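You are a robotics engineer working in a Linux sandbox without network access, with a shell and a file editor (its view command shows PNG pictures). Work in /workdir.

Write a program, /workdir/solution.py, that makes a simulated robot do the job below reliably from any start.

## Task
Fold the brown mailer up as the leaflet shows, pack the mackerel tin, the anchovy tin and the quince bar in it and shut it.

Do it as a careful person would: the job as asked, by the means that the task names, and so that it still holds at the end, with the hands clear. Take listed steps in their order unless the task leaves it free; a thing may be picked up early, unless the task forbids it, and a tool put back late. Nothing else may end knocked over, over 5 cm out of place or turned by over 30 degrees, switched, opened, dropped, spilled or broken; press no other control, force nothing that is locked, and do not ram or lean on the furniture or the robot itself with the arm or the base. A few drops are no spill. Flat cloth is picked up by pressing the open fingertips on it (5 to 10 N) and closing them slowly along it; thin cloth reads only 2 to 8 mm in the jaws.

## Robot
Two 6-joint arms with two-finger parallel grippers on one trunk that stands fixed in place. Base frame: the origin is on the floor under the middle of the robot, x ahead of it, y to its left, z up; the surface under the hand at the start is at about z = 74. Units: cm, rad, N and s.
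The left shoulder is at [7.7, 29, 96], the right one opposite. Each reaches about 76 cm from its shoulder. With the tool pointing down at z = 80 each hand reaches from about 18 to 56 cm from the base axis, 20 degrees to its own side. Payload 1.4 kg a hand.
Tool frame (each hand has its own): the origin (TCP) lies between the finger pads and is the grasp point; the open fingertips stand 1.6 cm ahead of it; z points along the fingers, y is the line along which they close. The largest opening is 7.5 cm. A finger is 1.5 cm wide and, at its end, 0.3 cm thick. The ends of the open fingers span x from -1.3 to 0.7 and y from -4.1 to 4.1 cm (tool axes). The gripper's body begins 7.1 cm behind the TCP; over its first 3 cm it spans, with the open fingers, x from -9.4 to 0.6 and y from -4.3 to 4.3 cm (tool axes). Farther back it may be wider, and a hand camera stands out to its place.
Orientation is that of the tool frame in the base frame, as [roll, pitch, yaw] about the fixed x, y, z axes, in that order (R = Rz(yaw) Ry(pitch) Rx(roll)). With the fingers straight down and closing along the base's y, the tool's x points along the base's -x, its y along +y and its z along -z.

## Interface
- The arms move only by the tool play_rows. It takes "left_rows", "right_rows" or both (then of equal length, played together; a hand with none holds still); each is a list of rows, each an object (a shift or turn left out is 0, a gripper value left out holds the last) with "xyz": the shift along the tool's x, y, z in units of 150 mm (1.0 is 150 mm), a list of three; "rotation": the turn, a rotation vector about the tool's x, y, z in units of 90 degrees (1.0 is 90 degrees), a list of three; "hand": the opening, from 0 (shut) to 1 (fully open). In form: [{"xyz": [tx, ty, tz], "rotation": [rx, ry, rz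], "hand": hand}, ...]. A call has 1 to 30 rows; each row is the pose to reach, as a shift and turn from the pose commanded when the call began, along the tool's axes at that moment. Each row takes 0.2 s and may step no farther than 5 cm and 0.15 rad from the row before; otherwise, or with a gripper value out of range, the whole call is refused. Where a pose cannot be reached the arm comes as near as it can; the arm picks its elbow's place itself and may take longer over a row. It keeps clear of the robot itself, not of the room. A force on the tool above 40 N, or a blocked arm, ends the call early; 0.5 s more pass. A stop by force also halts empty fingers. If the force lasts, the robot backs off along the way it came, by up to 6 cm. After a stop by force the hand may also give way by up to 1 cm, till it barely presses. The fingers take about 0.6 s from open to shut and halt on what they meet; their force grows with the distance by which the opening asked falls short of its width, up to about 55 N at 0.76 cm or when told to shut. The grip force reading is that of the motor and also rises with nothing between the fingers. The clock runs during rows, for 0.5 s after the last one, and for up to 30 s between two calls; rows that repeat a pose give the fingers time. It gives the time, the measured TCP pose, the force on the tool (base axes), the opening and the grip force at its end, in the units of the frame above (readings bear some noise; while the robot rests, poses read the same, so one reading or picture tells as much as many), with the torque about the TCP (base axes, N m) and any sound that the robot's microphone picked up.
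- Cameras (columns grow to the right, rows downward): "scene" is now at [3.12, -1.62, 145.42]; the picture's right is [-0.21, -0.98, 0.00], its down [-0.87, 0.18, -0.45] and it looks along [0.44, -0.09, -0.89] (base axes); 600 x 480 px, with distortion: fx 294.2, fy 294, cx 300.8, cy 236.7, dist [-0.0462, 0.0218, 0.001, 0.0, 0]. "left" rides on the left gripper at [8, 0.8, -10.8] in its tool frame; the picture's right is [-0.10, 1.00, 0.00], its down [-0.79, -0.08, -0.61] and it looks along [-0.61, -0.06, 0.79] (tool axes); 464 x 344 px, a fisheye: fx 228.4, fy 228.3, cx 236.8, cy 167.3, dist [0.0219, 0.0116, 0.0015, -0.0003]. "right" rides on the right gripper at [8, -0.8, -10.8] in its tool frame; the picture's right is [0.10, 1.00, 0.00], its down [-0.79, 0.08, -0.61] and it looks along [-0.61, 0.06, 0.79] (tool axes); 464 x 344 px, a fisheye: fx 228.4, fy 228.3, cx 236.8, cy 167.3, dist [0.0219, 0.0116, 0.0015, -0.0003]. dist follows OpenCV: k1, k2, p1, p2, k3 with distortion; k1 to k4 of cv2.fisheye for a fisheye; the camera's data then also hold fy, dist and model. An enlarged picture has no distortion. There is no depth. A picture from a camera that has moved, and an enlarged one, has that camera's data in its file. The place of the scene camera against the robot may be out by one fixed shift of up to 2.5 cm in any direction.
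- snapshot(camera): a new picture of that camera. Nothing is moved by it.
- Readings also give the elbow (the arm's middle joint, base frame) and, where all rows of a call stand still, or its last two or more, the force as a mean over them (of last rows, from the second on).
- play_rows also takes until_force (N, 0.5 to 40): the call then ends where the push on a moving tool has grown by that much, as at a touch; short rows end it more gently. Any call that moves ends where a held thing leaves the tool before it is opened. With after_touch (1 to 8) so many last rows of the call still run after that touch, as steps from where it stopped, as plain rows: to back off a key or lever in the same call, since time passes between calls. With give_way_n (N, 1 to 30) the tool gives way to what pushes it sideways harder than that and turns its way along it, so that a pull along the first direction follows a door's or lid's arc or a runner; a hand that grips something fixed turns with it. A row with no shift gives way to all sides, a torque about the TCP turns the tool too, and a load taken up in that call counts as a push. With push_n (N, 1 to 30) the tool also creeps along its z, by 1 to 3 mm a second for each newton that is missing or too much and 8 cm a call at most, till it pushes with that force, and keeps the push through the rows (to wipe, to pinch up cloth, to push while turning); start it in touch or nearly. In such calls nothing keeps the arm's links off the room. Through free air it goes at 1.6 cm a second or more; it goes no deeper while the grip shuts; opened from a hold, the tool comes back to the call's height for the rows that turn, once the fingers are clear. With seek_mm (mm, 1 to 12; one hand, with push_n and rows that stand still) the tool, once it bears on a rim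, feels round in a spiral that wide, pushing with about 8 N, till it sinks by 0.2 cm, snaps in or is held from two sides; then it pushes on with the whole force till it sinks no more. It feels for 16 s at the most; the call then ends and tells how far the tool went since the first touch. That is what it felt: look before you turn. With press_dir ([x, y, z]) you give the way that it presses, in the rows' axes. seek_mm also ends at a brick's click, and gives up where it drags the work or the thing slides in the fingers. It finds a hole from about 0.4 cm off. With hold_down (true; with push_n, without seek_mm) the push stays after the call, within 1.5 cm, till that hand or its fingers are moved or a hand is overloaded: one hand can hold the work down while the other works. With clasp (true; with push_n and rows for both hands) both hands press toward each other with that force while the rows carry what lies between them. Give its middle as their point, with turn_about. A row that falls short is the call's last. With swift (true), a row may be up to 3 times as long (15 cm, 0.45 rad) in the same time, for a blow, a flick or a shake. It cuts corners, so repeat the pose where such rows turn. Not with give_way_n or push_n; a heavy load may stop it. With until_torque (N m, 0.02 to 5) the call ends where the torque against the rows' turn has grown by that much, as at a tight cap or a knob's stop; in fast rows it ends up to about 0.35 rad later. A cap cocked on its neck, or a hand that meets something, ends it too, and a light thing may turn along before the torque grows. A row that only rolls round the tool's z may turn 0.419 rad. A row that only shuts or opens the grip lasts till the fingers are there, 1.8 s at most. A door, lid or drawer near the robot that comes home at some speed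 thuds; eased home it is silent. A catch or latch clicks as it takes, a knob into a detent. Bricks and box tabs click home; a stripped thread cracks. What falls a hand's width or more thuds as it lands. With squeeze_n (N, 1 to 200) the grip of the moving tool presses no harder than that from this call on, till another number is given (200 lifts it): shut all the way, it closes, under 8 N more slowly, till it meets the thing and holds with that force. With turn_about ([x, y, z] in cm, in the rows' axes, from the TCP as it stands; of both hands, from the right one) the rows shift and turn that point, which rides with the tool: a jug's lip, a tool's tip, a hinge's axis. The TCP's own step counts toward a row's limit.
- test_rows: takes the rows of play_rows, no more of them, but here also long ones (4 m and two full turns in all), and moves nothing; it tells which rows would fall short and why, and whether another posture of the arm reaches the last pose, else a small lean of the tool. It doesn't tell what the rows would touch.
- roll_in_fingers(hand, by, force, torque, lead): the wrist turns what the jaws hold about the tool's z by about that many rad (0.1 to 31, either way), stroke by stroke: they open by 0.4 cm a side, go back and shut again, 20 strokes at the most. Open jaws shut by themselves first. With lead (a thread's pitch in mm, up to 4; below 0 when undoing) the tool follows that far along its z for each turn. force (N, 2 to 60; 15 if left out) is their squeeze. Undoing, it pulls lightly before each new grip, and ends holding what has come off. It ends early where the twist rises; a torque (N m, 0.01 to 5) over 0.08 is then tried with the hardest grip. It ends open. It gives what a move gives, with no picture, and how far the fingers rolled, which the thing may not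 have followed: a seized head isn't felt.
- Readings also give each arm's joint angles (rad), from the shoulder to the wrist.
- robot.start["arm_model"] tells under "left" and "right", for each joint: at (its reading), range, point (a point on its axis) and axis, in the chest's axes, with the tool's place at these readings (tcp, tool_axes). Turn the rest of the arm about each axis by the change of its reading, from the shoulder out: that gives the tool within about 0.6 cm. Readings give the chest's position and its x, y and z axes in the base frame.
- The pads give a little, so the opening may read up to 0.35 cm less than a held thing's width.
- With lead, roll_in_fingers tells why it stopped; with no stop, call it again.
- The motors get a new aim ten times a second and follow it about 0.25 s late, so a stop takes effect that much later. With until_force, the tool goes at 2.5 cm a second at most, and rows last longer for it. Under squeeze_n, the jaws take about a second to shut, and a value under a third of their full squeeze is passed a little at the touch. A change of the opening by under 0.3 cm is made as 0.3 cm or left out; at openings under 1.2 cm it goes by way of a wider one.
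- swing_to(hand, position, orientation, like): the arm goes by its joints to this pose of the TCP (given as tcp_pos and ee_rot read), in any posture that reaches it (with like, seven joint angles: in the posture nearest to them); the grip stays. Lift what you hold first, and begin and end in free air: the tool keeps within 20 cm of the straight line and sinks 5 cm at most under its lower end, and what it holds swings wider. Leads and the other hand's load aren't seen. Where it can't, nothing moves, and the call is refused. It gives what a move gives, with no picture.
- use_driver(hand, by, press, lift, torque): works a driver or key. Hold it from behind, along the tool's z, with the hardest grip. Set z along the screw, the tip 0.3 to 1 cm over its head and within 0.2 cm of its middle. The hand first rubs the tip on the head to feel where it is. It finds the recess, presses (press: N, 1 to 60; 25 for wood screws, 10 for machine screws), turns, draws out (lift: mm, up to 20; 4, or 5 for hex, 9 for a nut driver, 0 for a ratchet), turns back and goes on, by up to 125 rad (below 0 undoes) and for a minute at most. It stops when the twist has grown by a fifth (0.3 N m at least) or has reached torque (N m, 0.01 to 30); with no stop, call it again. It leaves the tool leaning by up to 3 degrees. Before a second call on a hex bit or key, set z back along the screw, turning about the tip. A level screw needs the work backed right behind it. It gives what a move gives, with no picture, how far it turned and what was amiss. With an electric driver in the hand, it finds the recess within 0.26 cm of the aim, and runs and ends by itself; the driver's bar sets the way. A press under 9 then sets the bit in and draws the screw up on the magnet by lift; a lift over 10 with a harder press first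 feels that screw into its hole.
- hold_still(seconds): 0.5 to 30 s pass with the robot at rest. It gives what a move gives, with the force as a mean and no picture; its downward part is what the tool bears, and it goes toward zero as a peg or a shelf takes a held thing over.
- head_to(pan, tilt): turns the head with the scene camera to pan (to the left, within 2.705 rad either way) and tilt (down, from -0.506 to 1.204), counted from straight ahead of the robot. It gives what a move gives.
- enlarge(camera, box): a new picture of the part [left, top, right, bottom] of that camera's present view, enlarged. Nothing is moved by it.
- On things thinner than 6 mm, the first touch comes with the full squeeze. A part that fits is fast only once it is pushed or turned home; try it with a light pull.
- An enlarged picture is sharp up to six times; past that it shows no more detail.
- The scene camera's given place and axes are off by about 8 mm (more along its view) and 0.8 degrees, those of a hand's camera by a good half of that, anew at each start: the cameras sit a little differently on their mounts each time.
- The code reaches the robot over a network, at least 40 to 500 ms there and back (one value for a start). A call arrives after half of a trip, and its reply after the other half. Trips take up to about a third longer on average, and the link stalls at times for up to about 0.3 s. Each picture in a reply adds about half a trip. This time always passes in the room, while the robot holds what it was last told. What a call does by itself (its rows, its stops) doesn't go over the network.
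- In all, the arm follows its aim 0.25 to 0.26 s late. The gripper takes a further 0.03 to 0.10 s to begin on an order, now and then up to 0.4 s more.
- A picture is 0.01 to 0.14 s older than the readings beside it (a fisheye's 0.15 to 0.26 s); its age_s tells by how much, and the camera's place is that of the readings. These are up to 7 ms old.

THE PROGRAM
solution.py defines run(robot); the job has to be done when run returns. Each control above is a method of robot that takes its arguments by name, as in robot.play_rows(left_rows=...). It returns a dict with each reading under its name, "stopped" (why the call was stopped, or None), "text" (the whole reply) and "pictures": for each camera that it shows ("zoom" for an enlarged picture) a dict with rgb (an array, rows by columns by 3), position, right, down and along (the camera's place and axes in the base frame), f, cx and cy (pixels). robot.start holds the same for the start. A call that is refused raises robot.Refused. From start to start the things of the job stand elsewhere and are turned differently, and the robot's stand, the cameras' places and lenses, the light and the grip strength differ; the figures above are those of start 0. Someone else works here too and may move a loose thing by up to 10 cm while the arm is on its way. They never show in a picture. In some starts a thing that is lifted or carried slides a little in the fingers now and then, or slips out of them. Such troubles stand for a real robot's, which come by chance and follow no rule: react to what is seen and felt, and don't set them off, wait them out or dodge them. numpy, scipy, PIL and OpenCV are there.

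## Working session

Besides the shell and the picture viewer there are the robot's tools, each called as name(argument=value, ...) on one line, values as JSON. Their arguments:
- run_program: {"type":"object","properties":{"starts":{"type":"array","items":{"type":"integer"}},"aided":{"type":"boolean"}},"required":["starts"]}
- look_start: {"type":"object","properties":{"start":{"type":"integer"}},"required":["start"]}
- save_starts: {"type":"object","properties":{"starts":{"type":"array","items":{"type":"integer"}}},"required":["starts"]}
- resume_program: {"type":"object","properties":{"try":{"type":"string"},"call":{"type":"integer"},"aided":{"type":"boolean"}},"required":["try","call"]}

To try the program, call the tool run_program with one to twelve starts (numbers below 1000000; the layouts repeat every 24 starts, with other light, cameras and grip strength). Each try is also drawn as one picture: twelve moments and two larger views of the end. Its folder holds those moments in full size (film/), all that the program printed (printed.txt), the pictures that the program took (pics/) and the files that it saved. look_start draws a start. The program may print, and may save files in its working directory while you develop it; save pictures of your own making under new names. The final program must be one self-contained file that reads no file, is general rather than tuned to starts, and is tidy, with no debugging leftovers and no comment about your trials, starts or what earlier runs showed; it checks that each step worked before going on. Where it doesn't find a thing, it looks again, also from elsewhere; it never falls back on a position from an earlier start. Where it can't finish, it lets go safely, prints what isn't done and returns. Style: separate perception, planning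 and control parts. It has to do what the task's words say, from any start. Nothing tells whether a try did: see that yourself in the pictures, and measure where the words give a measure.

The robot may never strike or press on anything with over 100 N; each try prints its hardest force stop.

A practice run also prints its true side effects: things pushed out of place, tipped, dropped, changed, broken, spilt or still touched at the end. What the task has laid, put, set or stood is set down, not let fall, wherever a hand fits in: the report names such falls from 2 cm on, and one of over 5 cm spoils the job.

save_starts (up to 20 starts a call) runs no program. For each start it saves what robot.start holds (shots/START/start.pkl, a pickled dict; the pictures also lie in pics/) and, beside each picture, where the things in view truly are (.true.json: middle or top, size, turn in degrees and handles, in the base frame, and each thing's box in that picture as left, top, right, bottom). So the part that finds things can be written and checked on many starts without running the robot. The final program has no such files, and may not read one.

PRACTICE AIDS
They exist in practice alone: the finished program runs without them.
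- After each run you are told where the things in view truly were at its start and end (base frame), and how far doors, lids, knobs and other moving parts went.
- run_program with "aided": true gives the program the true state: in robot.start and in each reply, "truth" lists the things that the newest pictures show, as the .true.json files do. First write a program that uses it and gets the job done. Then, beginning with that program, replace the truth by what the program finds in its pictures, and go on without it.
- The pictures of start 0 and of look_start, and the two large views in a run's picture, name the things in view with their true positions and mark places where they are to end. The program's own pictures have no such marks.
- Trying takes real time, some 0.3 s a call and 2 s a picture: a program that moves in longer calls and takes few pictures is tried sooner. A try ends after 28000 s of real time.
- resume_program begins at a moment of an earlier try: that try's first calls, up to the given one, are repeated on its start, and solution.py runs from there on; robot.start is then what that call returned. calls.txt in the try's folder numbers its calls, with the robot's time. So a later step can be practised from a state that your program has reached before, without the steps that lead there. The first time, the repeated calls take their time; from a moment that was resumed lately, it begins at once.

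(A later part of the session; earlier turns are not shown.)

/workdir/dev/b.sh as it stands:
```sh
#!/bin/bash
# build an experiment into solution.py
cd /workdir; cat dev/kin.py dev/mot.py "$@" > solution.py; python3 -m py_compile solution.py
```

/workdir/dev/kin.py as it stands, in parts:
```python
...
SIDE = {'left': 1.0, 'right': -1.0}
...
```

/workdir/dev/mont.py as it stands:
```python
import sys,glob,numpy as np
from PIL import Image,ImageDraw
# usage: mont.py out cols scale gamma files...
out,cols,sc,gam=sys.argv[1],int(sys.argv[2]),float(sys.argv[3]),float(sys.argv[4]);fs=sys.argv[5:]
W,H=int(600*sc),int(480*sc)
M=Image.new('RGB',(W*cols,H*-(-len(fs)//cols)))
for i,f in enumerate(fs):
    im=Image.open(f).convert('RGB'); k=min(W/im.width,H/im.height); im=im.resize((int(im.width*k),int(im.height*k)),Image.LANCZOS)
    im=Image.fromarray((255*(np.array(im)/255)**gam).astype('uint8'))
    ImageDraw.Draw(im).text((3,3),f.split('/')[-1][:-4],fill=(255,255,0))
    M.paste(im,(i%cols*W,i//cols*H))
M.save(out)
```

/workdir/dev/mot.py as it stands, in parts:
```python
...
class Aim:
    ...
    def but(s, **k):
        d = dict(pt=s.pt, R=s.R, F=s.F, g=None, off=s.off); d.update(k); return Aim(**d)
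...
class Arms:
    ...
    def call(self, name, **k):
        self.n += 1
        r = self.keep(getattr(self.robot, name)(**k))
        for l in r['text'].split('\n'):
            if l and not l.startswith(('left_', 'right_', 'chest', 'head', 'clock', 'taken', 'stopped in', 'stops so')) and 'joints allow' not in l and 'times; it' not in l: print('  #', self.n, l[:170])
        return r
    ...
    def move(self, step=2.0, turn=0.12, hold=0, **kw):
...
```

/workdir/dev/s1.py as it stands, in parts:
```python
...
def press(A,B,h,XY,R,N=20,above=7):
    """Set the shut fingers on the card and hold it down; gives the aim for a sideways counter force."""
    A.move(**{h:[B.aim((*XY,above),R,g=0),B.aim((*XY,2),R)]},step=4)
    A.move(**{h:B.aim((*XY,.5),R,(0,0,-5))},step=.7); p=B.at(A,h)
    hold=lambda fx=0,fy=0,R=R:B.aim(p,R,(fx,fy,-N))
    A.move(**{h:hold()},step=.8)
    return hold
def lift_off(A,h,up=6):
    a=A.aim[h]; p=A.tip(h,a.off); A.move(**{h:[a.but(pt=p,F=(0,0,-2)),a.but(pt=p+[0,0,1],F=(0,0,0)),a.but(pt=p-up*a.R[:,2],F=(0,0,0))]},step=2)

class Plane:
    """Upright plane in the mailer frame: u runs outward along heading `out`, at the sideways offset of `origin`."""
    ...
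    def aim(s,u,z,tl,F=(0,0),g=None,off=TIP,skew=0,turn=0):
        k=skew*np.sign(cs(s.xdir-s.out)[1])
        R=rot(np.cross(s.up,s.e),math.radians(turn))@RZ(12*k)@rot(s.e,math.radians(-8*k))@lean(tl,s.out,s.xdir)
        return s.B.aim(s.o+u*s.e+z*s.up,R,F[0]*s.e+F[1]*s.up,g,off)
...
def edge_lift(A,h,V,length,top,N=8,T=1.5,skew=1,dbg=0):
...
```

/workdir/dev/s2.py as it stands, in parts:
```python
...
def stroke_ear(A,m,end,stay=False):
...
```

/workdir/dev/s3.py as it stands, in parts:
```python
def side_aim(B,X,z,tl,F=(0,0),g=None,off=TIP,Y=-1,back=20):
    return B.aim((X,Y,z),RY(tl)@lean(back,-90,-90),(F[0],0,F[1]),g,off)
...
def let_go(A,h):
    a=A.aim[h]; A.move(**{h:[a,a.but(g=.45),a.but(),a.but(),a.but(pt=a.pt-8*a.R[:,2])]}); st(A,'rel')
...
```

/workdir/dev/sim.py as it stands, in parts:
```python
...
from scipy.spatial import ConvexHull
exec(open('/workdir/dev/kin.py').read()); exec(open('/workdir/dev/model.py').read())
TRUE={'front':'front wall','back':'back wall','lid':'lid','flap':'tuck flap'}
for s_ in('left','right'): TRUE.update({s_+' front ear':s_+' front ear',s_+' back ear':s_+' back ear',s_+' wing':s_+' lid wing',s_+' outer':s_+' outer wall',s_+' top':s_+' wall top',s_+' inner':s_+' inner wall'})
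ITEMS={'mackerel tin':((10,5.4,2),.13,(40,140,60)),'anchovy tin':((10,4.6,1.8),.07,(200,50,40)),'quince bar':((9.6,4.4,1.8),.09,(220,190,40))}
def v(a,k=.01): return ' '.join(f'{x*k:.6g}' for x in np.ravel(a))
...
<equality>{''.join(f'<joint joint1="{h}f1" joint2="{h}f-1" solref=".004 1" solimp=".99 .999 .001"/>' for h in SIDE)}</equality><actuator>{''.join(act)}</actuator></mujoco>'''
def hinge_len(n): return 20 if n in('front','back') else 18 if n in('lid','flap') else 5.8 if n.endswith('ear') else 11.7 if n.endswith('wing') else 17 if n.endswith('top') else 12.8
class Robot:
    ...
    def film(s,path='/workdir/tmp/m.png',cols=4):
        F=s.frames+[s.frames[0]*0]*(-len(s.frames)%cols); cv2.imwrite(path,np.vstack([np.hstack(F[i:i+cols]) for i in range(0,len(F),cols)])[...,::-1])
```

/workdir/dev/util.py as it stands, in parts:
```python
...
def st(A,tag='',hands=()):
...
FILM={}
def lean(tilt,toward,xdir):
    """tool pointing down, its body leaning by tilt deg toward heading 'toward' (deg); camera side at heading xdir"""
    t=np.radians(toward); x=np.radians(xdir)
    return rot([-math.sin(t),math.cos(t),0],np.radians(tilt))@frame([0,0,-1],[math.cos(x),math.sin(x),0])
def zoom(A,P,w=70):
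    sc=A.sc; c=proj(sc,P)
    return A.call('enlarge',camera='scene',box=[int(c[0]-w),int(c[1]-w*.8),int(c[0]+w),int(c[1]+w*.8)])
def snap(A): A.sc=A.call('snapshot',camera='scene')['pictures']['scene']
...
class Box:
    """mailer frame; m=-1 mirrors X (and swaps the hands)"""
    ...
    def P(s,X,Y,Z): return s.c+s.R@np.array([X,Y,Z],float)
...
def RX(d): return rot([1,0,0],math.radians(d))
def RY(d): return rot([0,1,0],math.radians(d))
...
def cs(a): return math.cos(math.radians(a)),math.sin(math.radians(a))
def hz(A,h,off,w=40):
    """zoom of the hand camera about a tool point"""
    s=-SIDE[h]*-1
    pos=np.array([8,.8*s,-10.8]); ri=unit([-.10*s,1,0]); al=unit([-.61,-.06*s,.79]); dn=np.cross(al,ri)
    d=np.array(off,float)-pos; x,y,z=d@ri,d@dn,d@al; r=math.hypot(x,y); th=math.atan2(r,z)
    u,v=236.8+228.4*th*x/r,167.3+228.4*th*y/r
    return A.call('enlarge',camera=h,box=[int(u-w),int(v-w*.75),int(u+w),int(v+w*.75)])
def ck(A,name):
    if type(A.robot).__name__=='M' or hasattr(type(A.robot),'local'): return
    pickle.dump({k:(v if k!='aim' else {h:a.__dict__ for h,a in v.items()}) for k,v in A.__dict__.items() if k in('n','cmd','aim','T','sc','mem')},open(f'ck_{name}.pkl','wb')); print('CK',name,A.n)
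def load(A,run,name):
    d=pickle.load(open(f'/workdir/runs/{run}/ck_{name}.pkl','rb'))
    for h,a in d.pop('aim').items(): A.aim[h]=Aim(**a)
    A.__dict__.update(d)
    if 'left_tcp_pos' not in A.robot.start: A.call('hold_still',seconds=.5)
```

```bash
cd /workdir
sed -i "s/17 if n.endswith('top') else 12.8/13.1 if n.endswith('top') else 12.3 if n.endswith('inner') else 12.8/" dev/sim.py
cat >> dev/s3.py <<'EOF'
def lift_side(A,m,N=6.5):
    B=Box(A,m); h=B.Rt; V=Plane(B,(10.33,0),0,-90)
    A.move(**{h:V.aim(12,11,10)},step=4,turn=.14)
    edge_lift(A,h,V,13.17,60,N=N,T=1.6)
def roll2(A,m,r=3.6):
    B=Box(A,m); h,o=B.Rt,B.L; held=A.aim[o]; brace=lambda n:held.but(F=B.R@np.array([n,0,-22.]))
    def up(a,T=0,d=6.3+r):
        c,s=cs(a); return side_aim(B,10.33+d*c+.35*s,.15+d*s-.35*c,45,(-T*s,T*c),0,back=np.interp(a,[20,70],[5,22]))
    def over(t,T):
        c,s=cs(t); tl=45-t/6; w=np.interp(t,[20,60,90],[0,5.5,5.5]); a=r+.5*t/90
        return side_aim(B,10.33-a*s+.35*c,6.45+a*c+.2*s,tl,(-T*c-s,-T*s),w/7.5,(0,w/2,1.6),back=22)
    def down(i,b=r):
        c,s=cs(i); tl=30*(90-i)/90; cl,sl=cs(tl); w=(b*c+.85+.1*s)/cl
        return side_aim(B,10.48,6.55-b*s-w*sl,tl,(-2,-4*c-1),w/7.5,(0,-w/2,1.6),back=22)
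    A.move(**{h:[side_aim(B,27,9,30,g=0,back=5),side_aim(B,26,2,45,back=5),up(10)]},step=3); st(A,'under',[h])
    A.move(**{h:[up(a,1.5) for a in (30,45,60,75,90)]},step=2); st(A,'upright',[h]); ck(A,'up')
    A.move(**{h:[over(t,T) for t,T in ((0,4),(15,6),(30,5))],o:brace(3)},step=1); st(A,'t30',[h])
    A.move(**{h:[over(t,4) for t in (45,60,75,90)],o:brace(0)},step=1); st(A,'t90',[h])
    for part in ((0,15,30),(45,60),(70,80)):
        A.move(**{h:[down(i) for i in part]},step=.5,turn=.05,hold=1); st(A,part[-1],[h])
    A.move(**{h:[side_aim(B,10,2.6,0,g=0,back=22)]*4},squeeze_n=200); st(A,'shut',[h])
EOF
cat > tmp/t1.py <<'EOF'
import sys,time; sys.path[:0]=['/workdir','/workdir/dev']
import sim,solution; from solution import *
b={'front':(160,73),'back':(160,70)}; b.update({f'{s} {e} ear':(165,86) for s in SIDE for e in('front','back')})
r=sim.Robot(int(sys.argv[1]),(39,0,-90),b,err=int(sys.argv[2]),items={'mackerel tin':(33,46,0),'anchovy tin':(45,48,0),'quince bar':(38,-42,0)}); A=Arms(r); r.gap=-1; t=time.time()
snap(A); press(A,Box(A),'left',(-4.5,-1.5),RX(20)@lean(15,180,-100),N=22,above=11)
try:
    stroke_ear(A,1,-1); stroke_ear(A,1,1)
    FILM.update(az=190,el=20,scale=9,size=(330,280),at=(38,-9,82))
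    lift_side(A,1); roll2(A,1); let_go(A,'right')
except Exception as e: print(repr(e))
r.film(cols=6)
EOF
cat > dev/e1.py <<'EOF'
def run(robot):
    A=Arms(robot); load(A,'067_start23','ears2'); snap(A); st(A,'start',['left'])
    stroke_ear(A,1,-1); stroke_ear(A,1,1); ck(A,'str')
    lift_side(A,1); snap(A)
    if A.T['right outer wall']['now']<12: return
    roll2(A,1); ck(A,'shut'); let_go(A,'right'); snap(A); st(A,'end'); zoom(A,Box(A).P(7,0,3),50)
EOF
dev/b.sh dev/util.py dev/s1.py dev/s2.py dev/s3.py dev/e1.py; python tmp/t1.py 0 0 | cut -c1-170
```

```text
6 on box 39.0,0.0,74.1 -90 t0 F=83 B=81 lfe=86 lbe=86 rfe=87 rbe=86  |r 10.9,-1.4,6.4 F -1.6,-0.0,-3.5 w4.52  
7 down F=92 rfe=90  |r 10.8,-1.1,5.9 F -1.5,1.2,-6.2 w2.87  
8 up   
10 on rbe=88  |r 10.6,1.4,6.5 F -0.3,1.3,-3.2 w4.26  
11 down B=92  |r 10.6,1.0,5.9 F -1.1,0.0,-5.6 w2.87  
12 up B=90   
17 lift u0 0.1 z0.1,0.1 end r12.9 a56/60 B=82 ro=44 rt=11 ri=11  |r 17.9,-0.1,10.8 F -5.1,-0.5,-2.5  r.root1>r.wing:1
18 rel ro=14 rt=-1 ri=-1   
19 under ro=21 rt=1 ri=1  |r 20.3,-1.1,1.2 F -0.4,0.7,0.5  r.mid1>r.inner:0
20 upright box 38.9,0.3,74.2 -89 t0 ro=88 rt=3  |r 10.8,-0.6,10.1 F -2.3,0.1,-1.2  r.mid1>r.inner:2
21 t30 rbe=90 ro=90 rt=14 ri=17  |r 8.9,-0.9,9.8 F -5.4,-0.2,-3.9 w1.33  
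22 t90 B=84 rbe=92 rt=74  |r 6.4,-1.1,6.9 F -2.9,0.7,-7.0 w5.48  
23 30 rbe=90 rt=82 ri=32  |r 10.5,-1.1,3.8 F -3.0,1.7,-10.2 w4.27  
24 60 ri=62  |r 10.5,-1.1,3.8 F -2.5,2.0,-9.1 w2.8  
25 80 ri=86  |r 10.5,-1.0,3.3 F -1.7,0.6,-3.7 w1.6  
  # 26 heard: a click
26 shut rt=87 ri=94  |r 10.0,-1.0,3.3 F -0.3,1.1,-4.5 w0.91  r.mid-1>r.outer:30 r.mid1>r.inner:59
27 rel ri=90   r.mid-1>r.outer:28 r.mid1>r.inner:9
```

resume_program(try="067_start23", call=100, aided=true)

```text
start 23: the program ran to its end; ended at 254 s after 16 calls; force stops 0; side effects: prize box is still touched; picture: runs/072_start23/film.png
truly, at the start (base frame, cm): brown mailer middle [43.9, 2.1, 74.1], turned 170.0 degrees; mackerel tin middle [63.2, 33.2, 75.0], turned 96.0 degrees; brown mailer inside top [43.8, 1.7, 74.3], turned 170.0 degrees; anchovy tin middle [47.4, 36.6, 74.9], turned -20.0 degrees; quince bar middle [51.7, -30.6, 74.9], turned 93.0 degrees; brown mailer right back ear middle [29.5, -4.8, 74.1], turned to 0.0 degrees (shut 90.0, open 0.0); brown mailer right lid wing middle [29.1, -14.6, 74.1], turned to 0.0 degrees (shut 90.0, open 0.0); brown mailer right front ear middle [32.9, 13.7, 74.1], turned to -0.0 degrees (shut 90.0, open 0.0); brown mailer back wall middle [42.2, -7.3, 74.1], turned to -0.0 degrees (shut 90.0, open 0.0); brown mailer lid middle [40.5, -16.5, 74.1], turned to 0.0 degrees (shut 90.0, open 0.0); brown mailer right outer wall middle [30.6, 4.5, 74.1], turned to -0.0 degrees (shut 90.0, open 0.0); brown mailer right wall top middle [27.2, 5.2, 74.1], turned to 0.0 degrees (shut 90.0, open 0.0); brown mailer right inner wall middle [23.8, 5.8, 74.1], turned to 0.0 degrees (shut 90.0, open 0.0); brown mailer front wall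 middle [45.6, 11.5, 74.1], turned to 0.0 degrees (shut 90.0, open 0.0); brown mailer tuck flap middle [38.8, -25.4, 74.1], turned to -0.0 degrees (shut 90.0, open 0.0); brown mailer left lid wing middle [51.8, -18.7, 74.1], turned to 0.0 degrees (shut 90.0, open 0.0)
truly, at the end (base frame, cm): brown mailer middle [39.0, 0.2, 74.1], turned -91.0 degrees; mackerel tin middle [63.2, 33.2, 75.0], turned 96.0 degrees; brown mailer inside top [39.4, 0.2, 74.3], turned -91.0 degrees; anchovy tin middle [47.4, 36.6, 74.9], turned -20.0 degrees; quince bar middle [51.7, -30.6, 74.9], turned 93.0 degrees; brown mailer left front ear middle [35.2, 10.2, 77.6], turned to 90.0 degrees (shut 90.0, open 0.0); brown mailer front wall middle [32.1, 0.3, 77.2], turned to 81.5 degrees (shut 90.0, open 0.0); brown mailer left back ear middle [42.9, 10.3, 77.4], turned to 85.4 degrees (shut 90.0, open 0.0); brown mailer right lid wing middle [46.0, -11.5, 86.8], turned to 0.4 degrees (shut 90.0, open 0.0); brown mailer left outer wall middle [39.2, 13.7, 74.2], turned to 0.0 degrees (shut 90.0, open 0.0); brown mailer back wall middle [45.6, 0.1, 77.3], turned to 86.3 degrees (shut 90.0, open 0.0); brown mailer left wall top middle [39.3, 17.2, 74.2], turned to 0.1 degrees (shut 90.0, open 0.0); brown mailer right front ear middle [34.8, -9.8, 77.6], turned to 88.0 degrees (shut 90.0, open 0.0); brown mailer right back ear middle [42.6, -10.1, 77.4], turned to 85.0 degrees (shut 90.0, open 0.0); brown mailer left inner wall middle [39.3, 20.6, 74.2], turned to 0.1 degrees (shut 90.0, open 0.0); brown mailer lid middle [46.2, 0.1, 86.7], turned to -0.0 degrees (shut 90.0, open 0.0)
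truly, parts that move: brown mailer right back ear turns from 90 (shut) to 0 (open) degrees: 0 at the start, 0 to 85.8 on the way, 85 at the end; brown mailer right lid wing turns from 90 (shut) to 0 (open) degrees: 0 at the start, 0 to 0.4 on the way, 0.4 at the end; brown mailer right front ear turns from 90 (shut) to 0 (open) degrees: -0 at the start, -0 to 95.4 on the way, 88 at the end; brown mailer back wall turns from 90 (shut) to 0 (open) degrees: -0 at the start, -0 to 92.1 on the way, 86.3 at the end; brown mailer lid turns from 90 (shut) to 0 (open) degrees: 0 at the start, -0.1 to 0 on the way, -0 at the end; brown mailer right outer wall turns from 90 (shut) to 0 (open) degrees: -0 at the start, -0 to -0 on the way, 0 at the end; brown mailer right wall top turns from 90 (shut) to 0 (open) degrees: 0 at the start, -0.1 to 4.5 on the way, 4.5 at the end; brown mailer right inner wall turns from 90 (shut) to 0 (open) degrees: 0 at the start, 0 to 0 on the way, -0 at the end
101 start box 39.0,0.2,74.1 -91 t0 F=73 B=66 lfe=90 lbe=85 rfe=88 rbe=85  |l -5.6,-2.6,-0.1 F 0.1,-0.3,-14.3
103 on  |r 11.0,-2.3,6.2 F -1.0,0.2,-2.4 w5.28
104 down F=90 rfe=95  |r 10.8,-1.3,5.5 F -0.1,0.8,-4.2 w2.94
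105 up F=87 rfe=88 
107 on  |r 10.8,2.3,6.6 F 0.1,0.0,-2.0 w6.14
108 down B=92  |r 10.9,-0.1,5.1 F -0.8,0.6,-4.2 w2.83
109 up F=82 B=86 
CK str 109
114 lift u0 -0.2 z0.0,0.0 end r11.6 a63/60 rt=4  |r 15.4,-0.7,10.4 F 0.3,-0.3,2.2
115 rel
```

```bash
cd /workdir; cat >> dev/s3.py <<'EOF'
def tilt_under(A,m,X=-4):
    B=Box(A,m); h,o=B.Rt,B.L; a0=A.T['front wall']['now']
    def arc(a,r,g=None,F=0):
        c,s=cs(a); return B.aim((X,-6.4-r*c,.15+r*s),RX(90-a)@lean(25,180,180),(0,0,-F),g)
    lift_off(A,o,12); A.move(**{h:side_aim(B,27,9,30,g=0,back=5)},step=4)
    A.move(**{o:[arc(a0,12,.5),arc(a0,8),arc(a0,3)]},step=3,turn=.14)
    A.move(**{o:[arc(a0,3,0)]},hold=4,squeeze_n=200); st(A,'pinched',[o])
    a=arc(88,3); Q=B.R@RX(-6)@RY(-4)@B.R.T; c=B.P(-23,6.4,0)
    A.move(**{o:[a,a.but(pt=c+Q@(a.pt-c),R=Q@a.R)]},step=1); st(A,'tilted',[o])
    A.move(**{h:[side_aim(B,26,1,45,back=5),side_aim(B,21.5,1,45,back=5)]},step=3); st(A,'under',[h])
    A.move(**{o:[a,arc(90,3,F=15)]},step=1); st(A,'down',[o])
EOF
python - <<'EOF'
s=open('dev/s3.py').read()
s=s.replace("    A.move(**{h:[side_aim(B,27,9,30,g=0,back=5),side_aim(B,26,2,45,back=5),up(10)]},step=3); st(A,'under',[h])\n","")
s=s.replace("np.array([n,0,-22.]))\n    def up(a,T=0","np.array([n,0,-15.]))\n    def up(a,T=0").replace("for a in (30,45,60,75,90)]},step=2); st(A,'upright'","for a in (15,30,45,60,75,90)]},step=2); st(A,'upright'").replace("o:brace(3)","o:brace(5)")
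open('dev/s3.py','w').write(s)
EOF
sed -i 's/lift_side(A,1)/tilt_under(A,1)/' tmp/t1.py
cat > dev/e1.py <<'EOF'
def run(robot):
    A=Arms(robot); load(A,'072_start23','str'); snap(A); st(A,'start',['left'])
    tilt_under(A,1); snap(A)
    roll2(A,1); ck(A,'shut'); let_go(A,'right'); snap(A); st(A,'end'); zoom(A,Box(A).P(7,0,3),50)
EOF
dev/b.sh dev/util.py dev/s1.py dev/s2.py dev/s3.py dev/e1.py; python tmp/t1.py 0 0 | cut -c1-170 | tail -n +7
```

```text
16 pinched box 39.4,-0.1,74.2 -90 t0 B=85  |l -4.2,-6.4,3.4 F 0.7,-0.1,-1.8 w0.26  l.mid1>front:44 l.mid-1>front:22
17 tilted box 38.6,0.6,75.2 -89 t7 F=88  |l -4.2,-6.1,5.1 F -0.5,-0.1,3.9 w0.25  l.mid1>front:11 l.mid-1>front:19
18 under box 38.4,1.2,75.0 -89 t7 B=83 ro=2  |r 23.0,-0.6,0.5 F -1.2,0.5,0.0  l.mid1>front:12 l.mid-1>front:20
19 down box 38.6,1.0,74.1 -88 t0 F=91  |l -4.2,-6.3,3.4 F 2.0,0.4,-19.7 w0.25  l.mid1>front:42 l.mid-1>front:21
20 upright ro=87 rt=4 ri=3  |r 10.9,-0.6,10.2 F -2.4,0.2,-1.5  l.mid1>front:19 l.mid-1>front:25 r.mid1>r.inner:1
21 t30 rbe=90 ro=90 rt=19 ri=10  |r 9.0,-0.8,9.9 F -5.4,-0.4,-3.9 w1.33  l.mid1>front:42 l.mid-1>front:20
22 t90 B=85 rt=80  |r 6.6,-0.9,6.9 F -3.1,0.6,-7.1 w5.48  l.mid1>front:39 l.mid-1>front:21
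23 30 rt=82 ri=31  |r 10.5,-0.9,4.0 F -3.1,1.8,-10.5 w4.27  l.mid1>front:21 l.mid-1>front:28
24 60 ri=60  |r 10.5,-0.8,3.9 F -2.6,2.2,-9.8 w2.8  l.mid1>front:12 l.mid-1>front:27
25 80 ri=85  |r 10.5,-0.8,3.8 F -2.0,1.5,-6.7 w1.62  l.mid1>front:23 l.mid-1>front:22
  # 26 heard: a click
26 shut rt=86 ri=94  |r 10.0,-0.8,3.8 F -0.8,2.1,-7.4 w0.91  l.mid1>front:20 l.mid-1>front:20 r.mid1>r.inner:36 r.mid-1>r.outer:18
27 rel ri=90   l.mid1>front:39 l.mid-1>front:28 r.mid-1>r.outer:18 r.mid1>r.inner:10
```

resume_program(try="072_start23", call=109, aided=true)

```text
start 23: the program ran to its end; ended at 280 s after 20 calls; force stops 0; side effects: prize box front is still touched; prize box right inner is still touched; picture: runs/073_start23/film.png
truly, at the start (base frame, cm): brown mailer middle [43.9, 2.1, 74.1], turned 170.0 degrees; mackerel tin middle [63.2, 33.2, 75.0], turned 96.0 degrees; brown mailer inside top [43.8, 1.7, 74.3], turned 170.0 degrees; anchovy tin middle [47.4, 36.6, 74.9], turned -20.0 degrees; quince bar middle [51.7, -30.6, 74.9], turned 93.0 degrees; brown mailer right back ear middle [29.5, -4.8, 74.1], turned to 0.0 degrees (shut 90.0, open 0.0); brown mailer right lid wing middle [29.1, -14.6, 74.1], turned to 0.0 degrees (shut 90.0, open 0.0); brown mailer right front ear middle [32.9, 13.7, 74.1], turned to -0.0 degrees (shut 90.0, open 0.0); brown mailer back wall middle [42.2, -7.3, 74.1], turned to -0.0 degrees (shut 90.0, open 0.0); brown mailer lid middle [40.5, -16.5, 74.1], turned to 0.0 degrees (shut 90.0, open 0.0); brown mailer right outer wall middle [30.6, 4.5, 74.1], turned to -0.0 degrees (shut 90.0, open 0.0); brown mailer right wall top middle [27.2, 5.2, 74.1], turned to 0.0 degrees (shut 90.0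, open 0.0); brown mailer right inner wall middle [23.8, 5.8, 74.1], turned to 0.0 degrees (shut 90.0, open 0.0); brown mailer front wall middle [45.6, 11.5, 74.1], turned to 0.0 degrees (shut 90.0, open 0.0); brown mailer tuck flap middle [38.8, -25.4, 74.1], turned to -0.0 degrees (shut 90.0, open 0.0); brown mailer left lid wing middle [51.8, -18.7, 74.1], turned to 0.0 degrees (shut 90.0, open 0.0)
truly, at the end (base frame, cm): brown mailer middle [39.2, 0.7, 74.1], turned -92.0 degrees; mackerel tin middle [63.2, 33.2, 75.0], turned 96.0 degrees; brown mailer inside top [39.6, 0.7, 74.3], turned -92.0 degrees; anchovy tin middle [47.4, 36.6, 74.9], turned -20.0 degrees; quince bar middle [51.7, -30.6, 74.9], turned 93.0 degrees; brown mailer front wall middle [32.6, 0.9, 77.3], turned to 86.6 degrees (shut 90.0, open 0.0); brown mailer right inner wall middle [38.8, -10.4, 81.5], turned to 35.3 degrees (shut 90.0, open 0.0); brown mailer left front ear middle [35.8, 10.8, 77.3], turned to 89.9 degrees (shut 90.0, open 0.0); brown mailer right front ear middle [35.1, -9.2, 77.3], turned to 88.0 degrees (shut 90.0, open 0.0); brown mailer right wall top middle [38.7, -13.2, 79.6], turned to 59.2 degrees (shut 90.0, open 0.0); brown mailer right outer wall middle [38.8, -11.5, 76.7], turned to 54.0 degrees (shut 90.0, open 0.0); brown mailer right back ear middle [42.6, -9.6, 77.4], turned to 85.0 degrees (shut 90.0, open 0.0); brown mailer left back ear middle [43.3, 10.8, 77.4], turned to 85.3 degrees (shut 90.0, open 0.0); brown mailer right lid wing middle [46.2, -11.1, 86.8], turned to 0.4 degrees (shut 90.0, open 0.0); brown mailer left outer wall middle [39.6, 14.2, 74.2], turned to 0.6 degrees (shut 90.0, open 0.0); brown mailer back wall middle [45.8, 0.5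, 77.3], turned to 85.6 degrees (shut 90.0, open 0.0)
truly, parts that move: brown mailer right back ear turns from 90 (shut) to 0 (open) degrees: 0 at the start, 0 to 90.2 on the way, 85 at the end; brown mailer right lid wing turns from 90 (shut) to 0 (open) degrees: 0 at the start, 0 to 0.4 on the way, 0.4 at the end; brown mailer right front ear turns from 90 (shut) to 0 (open) degrees: -0 at the start, -0 to 95.4 on the way, 88 at the end; brown mailer back wall turns from 90 (shut) to 0 (open) degrees: -0 at the start, -0 to 92.1 on the way, 85.6 at the end; brown mailer lid turns from 90 (shut) to 0 (open) degrees: 0 at the start, -0.7 to 0 on the way, -0.1 at the end; brown mailer right outer wall turns from 90 (shut) to 0 (open) degrees: -0 at the start, -0 to 90.4 on the way, 54 at the end; brown mailer right wall top turns from 90 (shut) to 0 (open) degrees: 0 at the start, 0 to 98 on the way, 59.2 at the end; brown mailer right inner wall turns from 90 (shut) to 0 (open) degrees: 0 at the start, 0 to 64.2 on the way, 35.3 at the end
110 start box 39.0,0.2,74.1 -91 t0 F=82 B=86 lfe=90 lbe=85 rfe=88 rbe=85  |l -5.6,-2.6,-0.1 F 0.1,-0.3,-14.2
114 pinched box 39.3,0.0,74.2 -92 t0 F=77  |l -3.8,-7.1,3.5 F 0.9,0.6,-2.8 w0.26
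115 tilted box 39.0,0.5,75.3 -92 t6 F=85 B=84 lo=3  |l -4.1,-6.3,5.4 F -0.6,-0.5,3.1 w0.26
116 under  |r 22.3,-0.7,0.6 F -0.9,0.1,-0.0
117 down box 39.1,0.7,74.2 -92 t0 F=86 lo=1 ro=6 rt=3 ri=3  |l -3.9,-6.7,3.6 F 1.8,0.5,-19.1 w0.26
119 upright rbe=89 ro=85 rt=6 ri=5  |r 10.7,-1.4,9.8 F -2.1,0.8,-0.9
CK up 119
120 t30 rfe=90 ro=90 rt=20 ri=13  |r 8.0,-1.8,10.3 F -3.0,0.7,-3.5 w1.4
121 t90 rt=73 ri=15  |r 6.0,-1.6,6.8 F -1.2,1.0,-5.8 w5.54
122 30 rt=90 ri=28  |r 10.3,-1.6,3.4 F -1.8,1.1,-7.3 w4.29
  # left the tool 5
124 60 rt=96 ri=54  |r 10.3,-1.5,3.1 F -1.6,1.2,-5.0 w2.68
125 80 B=86 rt=98 ri=63  |r 10.1,-1.5,3.2 F -1.0,1.4,-3.6 w1.95
126 shut  |r 9.3,-1.4,3.2 F 1.6,1.8,-3.4 w1.9
CK shut 126
127 rel rfe=88 rbe=85 ro=54 rt=59 ri=35 
128 end
```

```bash
cd /workdir
cat > dev/e1.py <<'EOF'
def run(robot):
    A=Arms(robot); load(A,'073_start23','shut'); snap(A); h='right'; st(A,'start',[h]); B=Box(A)
    f=lambda z,w,F=(-2,-2):side_aim(B,10.48,z,0,F,w/7.5,(0,-w/2,1.6),back=22)
    A.move(right=[f(3.2,2),f(3.2,2.8),f(2.2,3.4),f(1.1,3.8)],step=.6,hold=1); st(A,'low',[h])
    for w in (3,2.4,1.8,1.3):
        A.move(right=[f(1.2,w,(-2,0))],hold=1); st(A,w,[h]); print(A.r['right_grasp_force'])
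    A.move(**{h:[side_aim(B,10,1.2,0,g=0,back=22)]*4}); st(A,'shut',[h])
    A.call('snapshot',camera='right'); ck(A,'shut')
    a=A.aim[h]; A.move(right=[a.but(g=.3)]*3); st(A,'open',[h]); let_go(A,h); snap(A); st(A,'end'); zoom(A,Box(A).P(7,0,3),50)
EOF
dev/b.sh dev/util.py dev/s1.py dev/s2.py dev/s3.py dev/e1.py
```

```text
(no output)
```

resume_program(try="073_start23", call=126, aided=true)

```text
start 23: the program ran to its end; ended at 293 s after 13 calls; force stops 0; side effects: prize box front is still touched; picture: runs/074_start23/film.png
truly, at the start (base frame, cm): brown mailer middle [43.9, 2.1, 74.1], turned 170.0 degrees; mackerel tin middle [63.2, 33.2, 75.0], turned 96.0 degrees; brown mailer inside top [43.8, 1.7, 74.3], turned 170.0 degrees; anchovy tin middle [47.4, 36.6, 74.9], turned -20.0 degrees; quince bar middle [51.7, -30.6, 74.9], turned 93.0 degrees; brown mailer right back ear middle [29.5, -4.8, 74.1], turned to 0.0 degrees (shut 90.0, open 0.0); brown mailer right lid wing middle [29.1, -14.6, 74.1], turned to 0.0 degrees (shut 90.0, open 0.0); brown mailer right front ear middle [32.9, 13.7, 74.1], turned to -0.0 degrees (shut 90.0, open 0.0); brown mailer back wall middle [42.2, -7.3, 74.1], turned to -0.0 degrees (shut 90.0, open 0.0); brown mailer lid middle [40.5, -16.5, 74.1], turned to 0.0 degrees (shut 90.0, open 0.0); brown mailer right outer wall middle [30.6, 4.5, 74.1], turned to -0.0 degrees (shut 90.0, open 0.0); brown mailer right wall top middle [27.2, 5.2, 74.1], turned to 0.0 degrees (shut 90.0, open 0.0); brown mailer right inner wall middle [23.8, 5.8, 74.1], turned to 0.0 degrees (shut 90.0, open 0.0); brown mailer front wall middle [45.6, 11.5, 74.1], turned to 0.0 degrees (shut 90.0,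 open 0.0); brown mailer tuck flap middle [38.8, -25.4, 74.1], turned to -0.0 degrees (shut 90.0, open 0.0); brown mailer left lid wing middle [51.8, -18.7, 74.1], turned to 0.0 degrees (shut 90.0, open 0.0)
truly, at the end (base frame, cm): brown mailer middle [39.3, 0.9, 74.2], turned -92.0 degrees; mackerel tin middle [63.2, 33.2, 75.0], turned 96.0 degrees; brown mailer inside top [39.7, 0.9, 74.3], turned -92.0 degrees; anchovy tin middle [47.4, 36.6, 74.9], turned -20.0 degrees; quince bar middle [51.7, -30.6, 74.9], turned 93.0 degrees; brown mailer front wall middle [32.7, 1.1, 77.3], turned to 86.6 degrees (shut 90.0, open 0.0); brown mailer right inner wall middle [38.9, -10.1, 80.5], turned to 61.3 degrees (shut 90.0, open 0.0); brown mailer right front ear middle [35.3, -9.1, 77.4], turned to 88.0 degrees (shut 90.0, open 0.0); brown mailer left front ear middle [35.8, 11.0, 77.3], turned to 89.9 degrees (shut 90.0, open 0.0); brown mailer right wall top middle [38.8, -13.2, 79.5], turned to 54.5 degrees (shut 90.0, open 0.0); brown mailer right outer wall middle [38.9, -11.4, 76.7], turned to 51.6 degrees (shut 90.0, open 0.0); brown mailer right back ear middle [42.8, -9.4, 77.5], turned to 85.0 degrees (shut 90.0, open 0.0); brown mailer left back ear middle [43.4, 11.0, 77.4], turned to 85.2 degrees (shut 90.0, open 0.0); brown mailer right lid wing middle [46.3, -10.8, 86.9], turned to 0.4 degrees (shut 90.0, open 0.0); brown mailer left outer wall middle [39.7, 14.4, 74.2], turned to 0.5 degrees (shut 90.0, open 0.0); brown mailer back wall middle [45.9, 0.7, 77.3], turned to 85.4 degrees (shut 90.0, open 0.0)
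truly, parts that move: brown mailer right back ear turns from 90 (shut) to 0 (open) degrees: 0 at the start, 0 to 90.2 on the way, 85 at the end; brown mailer right lid wing turns from 90 (shut) to 0 (open) degrees: 0 at the start, 0 to 0.4 on the way, 0.4 at the end; brown mailer right front ear turns from 90 (shut) to 0 (open) degrees: -0 at the start, -0 to 90.1 on the way, 88 at the end; brown mailer back wall turns from 90 (shut) to 0 (open) degrees: -0 at the start, -0 to 86.3 on the way, 85.4 at the end; brown mailer lid turns from 90 (shut) to 0 (open) degrees: 0 at the start, -0.1 to 0 on the way, -0.1 at the end; brown mailer right outer wall turns from 90 (shut) to 0 (open) degrees: -0 at the start, -0 to 90.4 on the way, 51.6 at the end; brown mailer right wall top turns from 90 (shut) to 0 (open) degrees: 0 at the start, 0 to 98.2 on the way, 54.5 at the end; brown mailer right inner wall turns from 90 (shut) to 0 (open) degrees: 0 at the start, 0 to 112.2 on the way, 61.3 at the end
127 start box 39.2,0.7,74.1 -92 t0 F=86 B=86 lfe=90 lbe=85 rfe=90 rbe=90 ro=89 rt=97 ri=64  |r 9.3,-1.4,3.2 F 1.6,1.8,-3.4 w1.9
128 low ri=56  |r 10.3,-1.1,1.4 F -1.7,1.0,-4.1 w3.64
129 3 ri=61  |r 10.2,-1.2,1.4 F -2.0,0.9,-2.1 w2.89
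2.1
130 2.4 rt=91 ri=73  |r 10.2,-1.2,1.4 F -1.6,0.8,-1.4 w2.47
4.0
  # left the tool 2
132 1.8 box 39.3,1.0,74.1 -91 t0 rt=70 ri=109  |r 10.1,-1.1,1.4 F -1.2,0.2,-0.7 w1.79
0.6
133 1.3  |r 10.2,-1.1,1.4 F -1.6,0.4,-1.2 w1.3
0.7
134 shut rt=68 ri=112  |r 9.9,-0.9,1.4 F -0.3,0.5,-1.6 w0.86
CK shut 135
136 open rt=72 ri=98  |r 9.7,-0.8,1.5 F 0.2,0.6,-1.4 w2.26
137 rel rbe=85 ro=52 rt=54 ri=61 
138 end
```

```bash
cd /workdir; cat > dev/e1.py <<'EOF'
def run(robot):
    A=Arms(robot); load(A,'073_start23','shut'); snap(A); h='right'; st(A,'start',[h]); B=Box(A)
    keep=A.keep; seen=set(A.r)
    def k2(r):
        new={k:r[k] for k in r if k not in seen}; seen.update(r)
        if new or r.get('stopped'): print('   NEW',new,[l for l in r['text'].split('\n') if not l.startswith(('left_','right_','chest','head'))])
        return keep(r)
    A.keep=k2
    ang=lambda:print('   ',[A.T['right '+n]['now'] for n in('outer wall','wall top','inner wall')],A.r['right_grip_width'],A.r['right_grasp_force'])
    f=lambda z,w,F=(-2,-2):side_aim(B,10.48,z,0,F,w/7.5,(0,-w/2,1.6),back=22)
    A.move(right=[f(3.2,2),f(3.2,2.8),f(2.2,3.4),f(1.1,3.8)],step=.6,hold=1); st(A,'low',[h])
    for w in (3,2.65,2.3,1.95,1.6,1.25,1.6,2.2,3,4):
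        A.move(right=[f(1.2,w,(-2,0))],hold=1); ang()
    hz(A,h,(0,0,1),90)
    let_go(A,h); snap(A); st(A,'end'); ang(); zoom(A,Box(A).P(7,0,3),30); print(A.T['right inner wall'])
EOF
dev/b.sh dev/util.py dev/s1.py dev/s2.py dev/s3.py dev/e1.py
```

```text
(no output)
```

resume_program(try="073_start23", call=126, aided=true)

```text
start 23: the program ran to its end; ended at 296 s after 16 calls; force stops 0; side effects: prize box front is still touched; picture: runs/075_start23/film.png
truly, at the start (base frame, cm): brown mailer middle [43.9, 2.1, 74.1], turned 170.0 degrees; mackerel tin middle [63.2, 33.2, 75.0], turned 96.0 degrees; brown mailer inside top [43.8, 1.7, 74.3], turned 170.0 degrees; anchovy tin middle [47.4, 36.6, 74.9], turned -20.0 degrees; quince bar middle [51.7, -30.6, 74.9], turned 93.0 degrees; brown mailer right back ear middle [29.5, -4.8, 74.1], turned to 0.0 degrees (shut 90.0, open 0.0); brown mailer right lid wing middle [29.1, -14.6, 74.1], turned to 0.0 degrees (shut 90.0, open 0.0); brown mailer right front ear middle [32.9, 13.7, 74.1], turned to -0.0 degrees (shut 90.0, open 0.0); brown mailer back wall middle [42.2, -7.3, 74.1], turned to -0.0 degrees (shut 90.0, open 0.0); brown mailer lid middle [40.5, -16.5, 74.1], turned to 0.0 degrees (shut 90.0, open 0.0); brown mailer right outer wall middle [30.6, 4.5, 74.1], turned to -0.0 degrees (shut 90.0, open 0.0); brown mailer right wall top middle [27.2, 5.2, 74.1], turned to 0.0 degrees (shut 90.0, open 0.0); brown mailer right inner wall middle [23.8, 5.8, 74.1], turned to 0.0 degrees (shut 90.0, open 0.0); brown mailer front wall middle [45.6, 11.5, 74.1], turned to 0.0 degrees (shut 90.0, open 0.0); brown mailer tuck flap middle [38.8, -25.4, 74.1], turned to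 -0.0 degrees (shut 90.0, open 0.0); brown mailer left lid wing middle [51.8, -18.7, 74.1], turned to 0.0 degrees (shut 90.0, open 0.0)
truly, at the end (base frame, cm): brown mailer middle [39.2, 1.0, 74.2], turned -91.0 degrees; mackerel tin middle [63.2, 33.2, 75.0], turned 96.0 degrees; brown mailer inside top [39.6, 1.0, 74.3], turned -91.0 degrees; quince bar middle [51.7, -30.6, 74.9], turned 93.0 degrees; brown mailer front wall middle [32.6, 1.1, 77.3], turned to 86.6 degrees (shut 90.0, open 0.0); brown mailer right inner wall middle [38.9, -10.1, 80.6], turned to 58.5 degrees (shut 90.0, open 0.0); brown mailer right front ear middle [35.2, -9.0, 77.4], turned to 88.0 degrees (shut 90.0, open 0.0); brown mailer left front ear middle [35.8, 11.1, 77.3], turned to 89.9 degrees (shut 90.0, open 0.0); brown mailer right wall top middle [38.9, -13.2, 79.5], turned to 54.5 degrees (shut 90.0, open 0.0); brown mailer right outer wall middle [38.9, -11.3, 76.7], turned to 51.6 degrees (shut 90.0, open 0.0); brown mailer left back ear middle [43.4, 11.1, 77.5], turned to 85.3 degrees (shut 90.0, open 0.0); brown mailer left outer wall middle [39.6, 14.5, 74.2], turned to 0.7 degrees (shut 90.0, open 0.0); brown mailer right lid wing middle [46.8, -10.8, 86.8], turned to 0.4 degrees (shut 90.0, open 0.0); brown mailer back wall middle [46.0, 0.8, 77.3], turned to 83.3 degrees (shut 90.0, open 0.0); brown mailer lid middle [47.1, 0.8, 86.6], turned to -0.1 degrees (shut 90.0, open 0.0); brown mailer left wall top middle [39.7, 17.9, 74.2], turned to 0.1 degrees (shut 90.0, open 0.0)
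truly, parts that move: brown mailer right back ear turns from 90 (shut) to 0 (open) degrees: 0 at the start, 0 to 0 on the way, 0 at the end; brown mailer right lid wing turns from 90 (shut) to 0 (open) degrees: 0 at the start, 0 to 0.4 on the way, 0.4 at the end; brown mailer right front ear turns from 90 (shut) to 0 (open) degrees: -0 at the start, -0 to 89.8 on the way, 88 at the end; brown mailer back wall turns from 90 (shut) to 0 (open) degrees: -0 at the start, -0 to 86 on the way, 83.3 at the end; brown mailer lid turns from 90 (shut) to 0 (open) degrees: 0 at the start, -0.1 to 0 on the way, -0.1 at the end; brown mailer right outer wall turns from 90 (shut) to 0 (open) degrees: -0 at the start, -0 to 90.2 on the way, 51.6 at the end; brown mailer right wall top turns from 90 (shut) to 0 (open) degrees: 0 at the start, 0 to 98.2 on the way, 54.5 at the end; brown mailer right inner wall turns from 90 (shut) to 0 (open) degrees: 0 at the start, 0 to 104.1 on the way, 58.5 at the end
127 start box 39.2,0.7,74.1 -92 t0 F=86 B=86 lfe=90 lbe=85 rfe=90 rbe=90 ro=89 rt=97 ri=64  |r 9.3,-1.4,3.2 F 1.6,1.8,-3.4 w1.9
128 low ri=56  |r 10.3,-1.1,1.4 F -1.7,1.0,-4.1 w3.64
    [90.2, 98.2, 61.2] 2.89 2.0
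    [89.6, 97.7, 62.8] 2.73 8.5
    [89.1, 92.6, 70.4] 2.5 13.2
    [89.5, 82.5, 84.2] 2.13 10.1
    [89.4, 76.3, 94.0] 1.79 12.7
    [89.5, 70.7, 104.1] 1.35 8.8
    [89.5, 70.8, 104.0] 1.56 0.1
    [89.5, 70.9, 103.9] 2.18 0.4
    [89.5, 70.9, 103.7] 2.99 0.4
    [89.5, 71.0, 103.6] 4.0 0.9
   NEW {'2.35 times; it has an f, cx and cy of its own': ''} ['2.35 times; it has an f, cx and cy of its own']
140 rel box 39.2,1.0,74.2 -91 t0 B=83 ro=52 rt=54 ri=58 
   NEW {'taken': ''} ['taken']
141 end 
    [51.6, 54.5, 58.5] 3.41 0.0
   NEW {'9.92 times; it has an f, cx and cy of its own': ''} ['9.92 times; it has an f, cx and cy of its own']
{'name': 'brown mailer right inner wall', 'centre': [38.9, -10.1, 80.6], 'handles': [[39.0, -7.8, 81.2]], 'moves': 'turns', 'axis': [-1.0, 0.03, 0.0], 'pivot': [38.9, -13.1, 79.8], 'now': 58.5, 'shut_open': [90.0, 0.0]}
```

```bash
cd /workdir; ls runs/075_start23/pics runs/074_start23/pics; python dev/mont.py tmp/m.png 2 1.3 0.8 $(ls runs/075_start23/pics/*zoom*.png) $(ls runs/074_start23/pics/*right.png | tail -1) $(ls runs/074_start23/pics/*zoom*.png)
```

```text
runs/074_start23/pics:
169_scene.json
169_scene.png
177_right.json
177_right.png
181_scene.json
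181_scene.png
182_zoom.json
182_zoom.png

runs/075_start23/pics:
170_scene.json
170_scene.png
183_zoom.json
183_zoom.png
185_scene.json
185_scene.png
186_zoom.json
186_zoom.png
```

View /workdir/tmp/m.png

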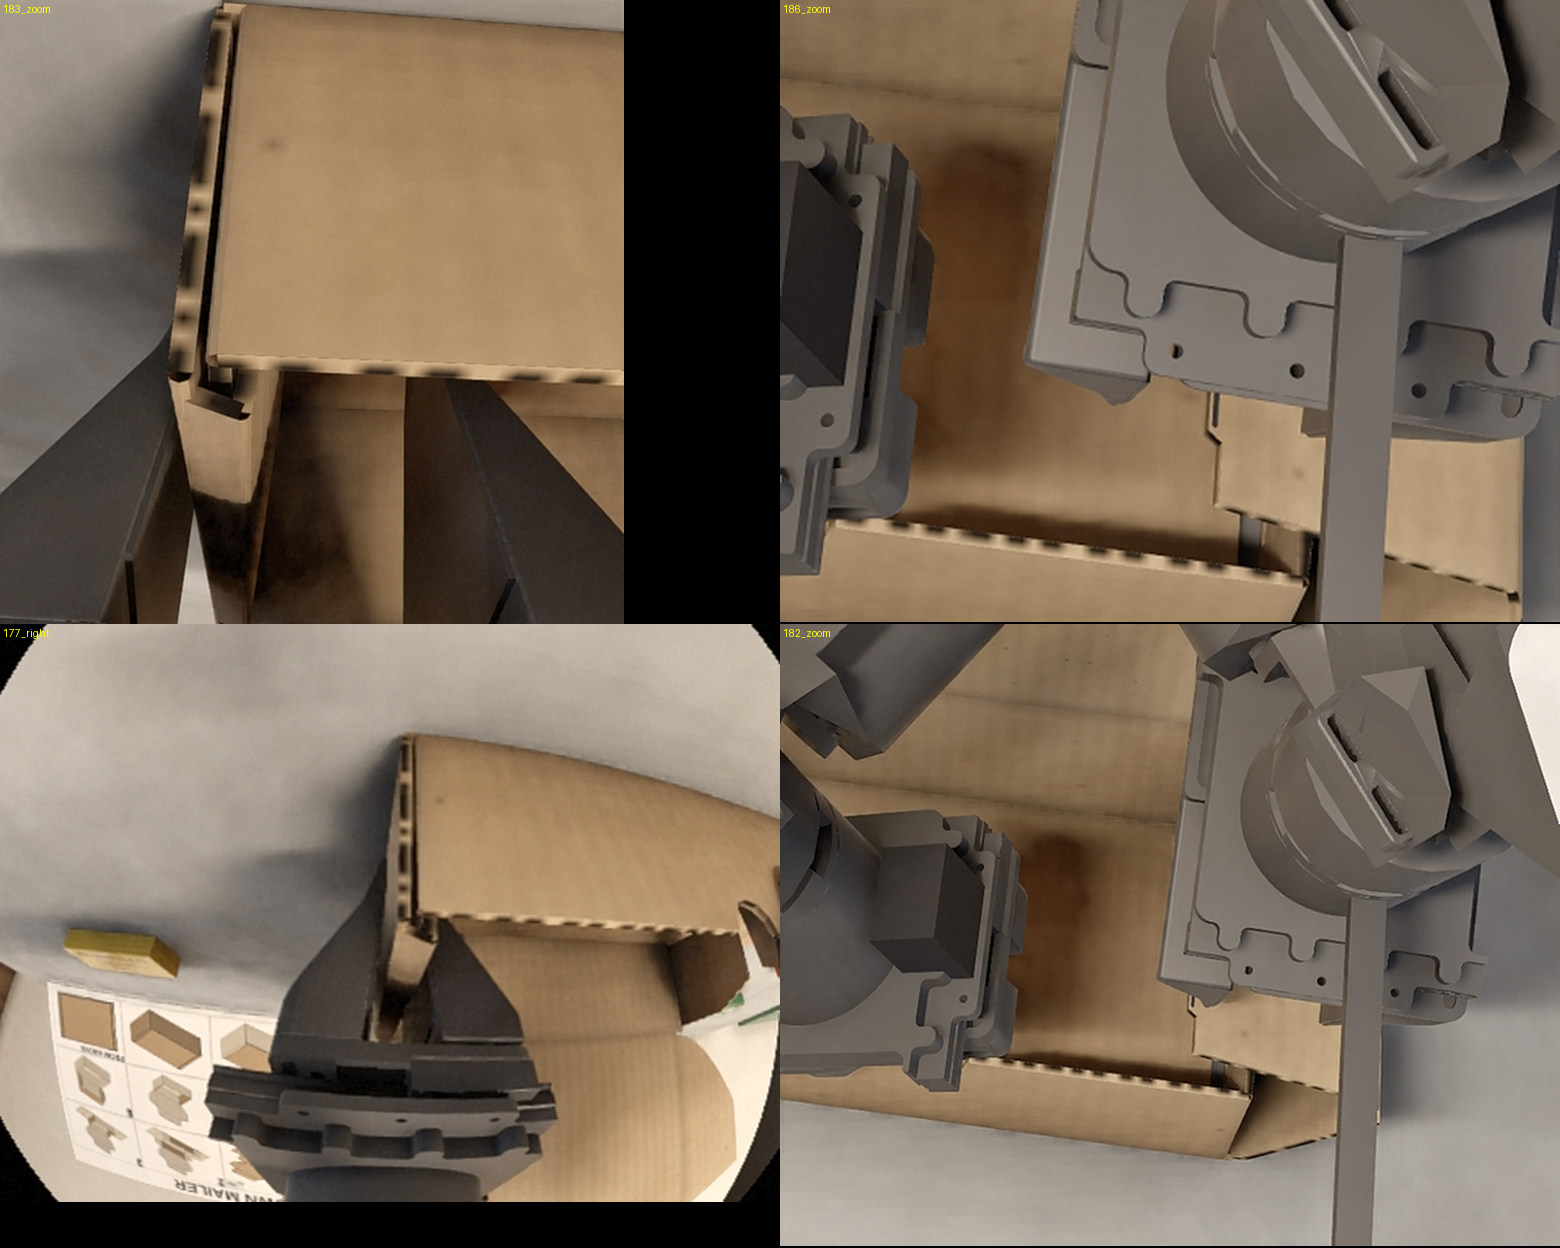

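```bash
cd /workdir; python - <<'EOF'
s=open('dev/e1.py').read()
s=s.replace("for w in (3,2.65,2.3,1.95,1.6,1.25,1.6,2.2,3,4):","for w in (2.65,1.95,1.6,1.25,.85,.5,1.3,2.2,4):").replace("; print(A.T['right inner wall'])","").replace("if new or r.get('stopped')","if 'left_force' in r and (new or r.get('stopped'))")
open('dev/e1.py','w').write(s)
EOF
dev/b.sh dev/util.py dev/s1.py dev/s2.py dev/s3.py dev/e1.py
```

```text
(no output)
```

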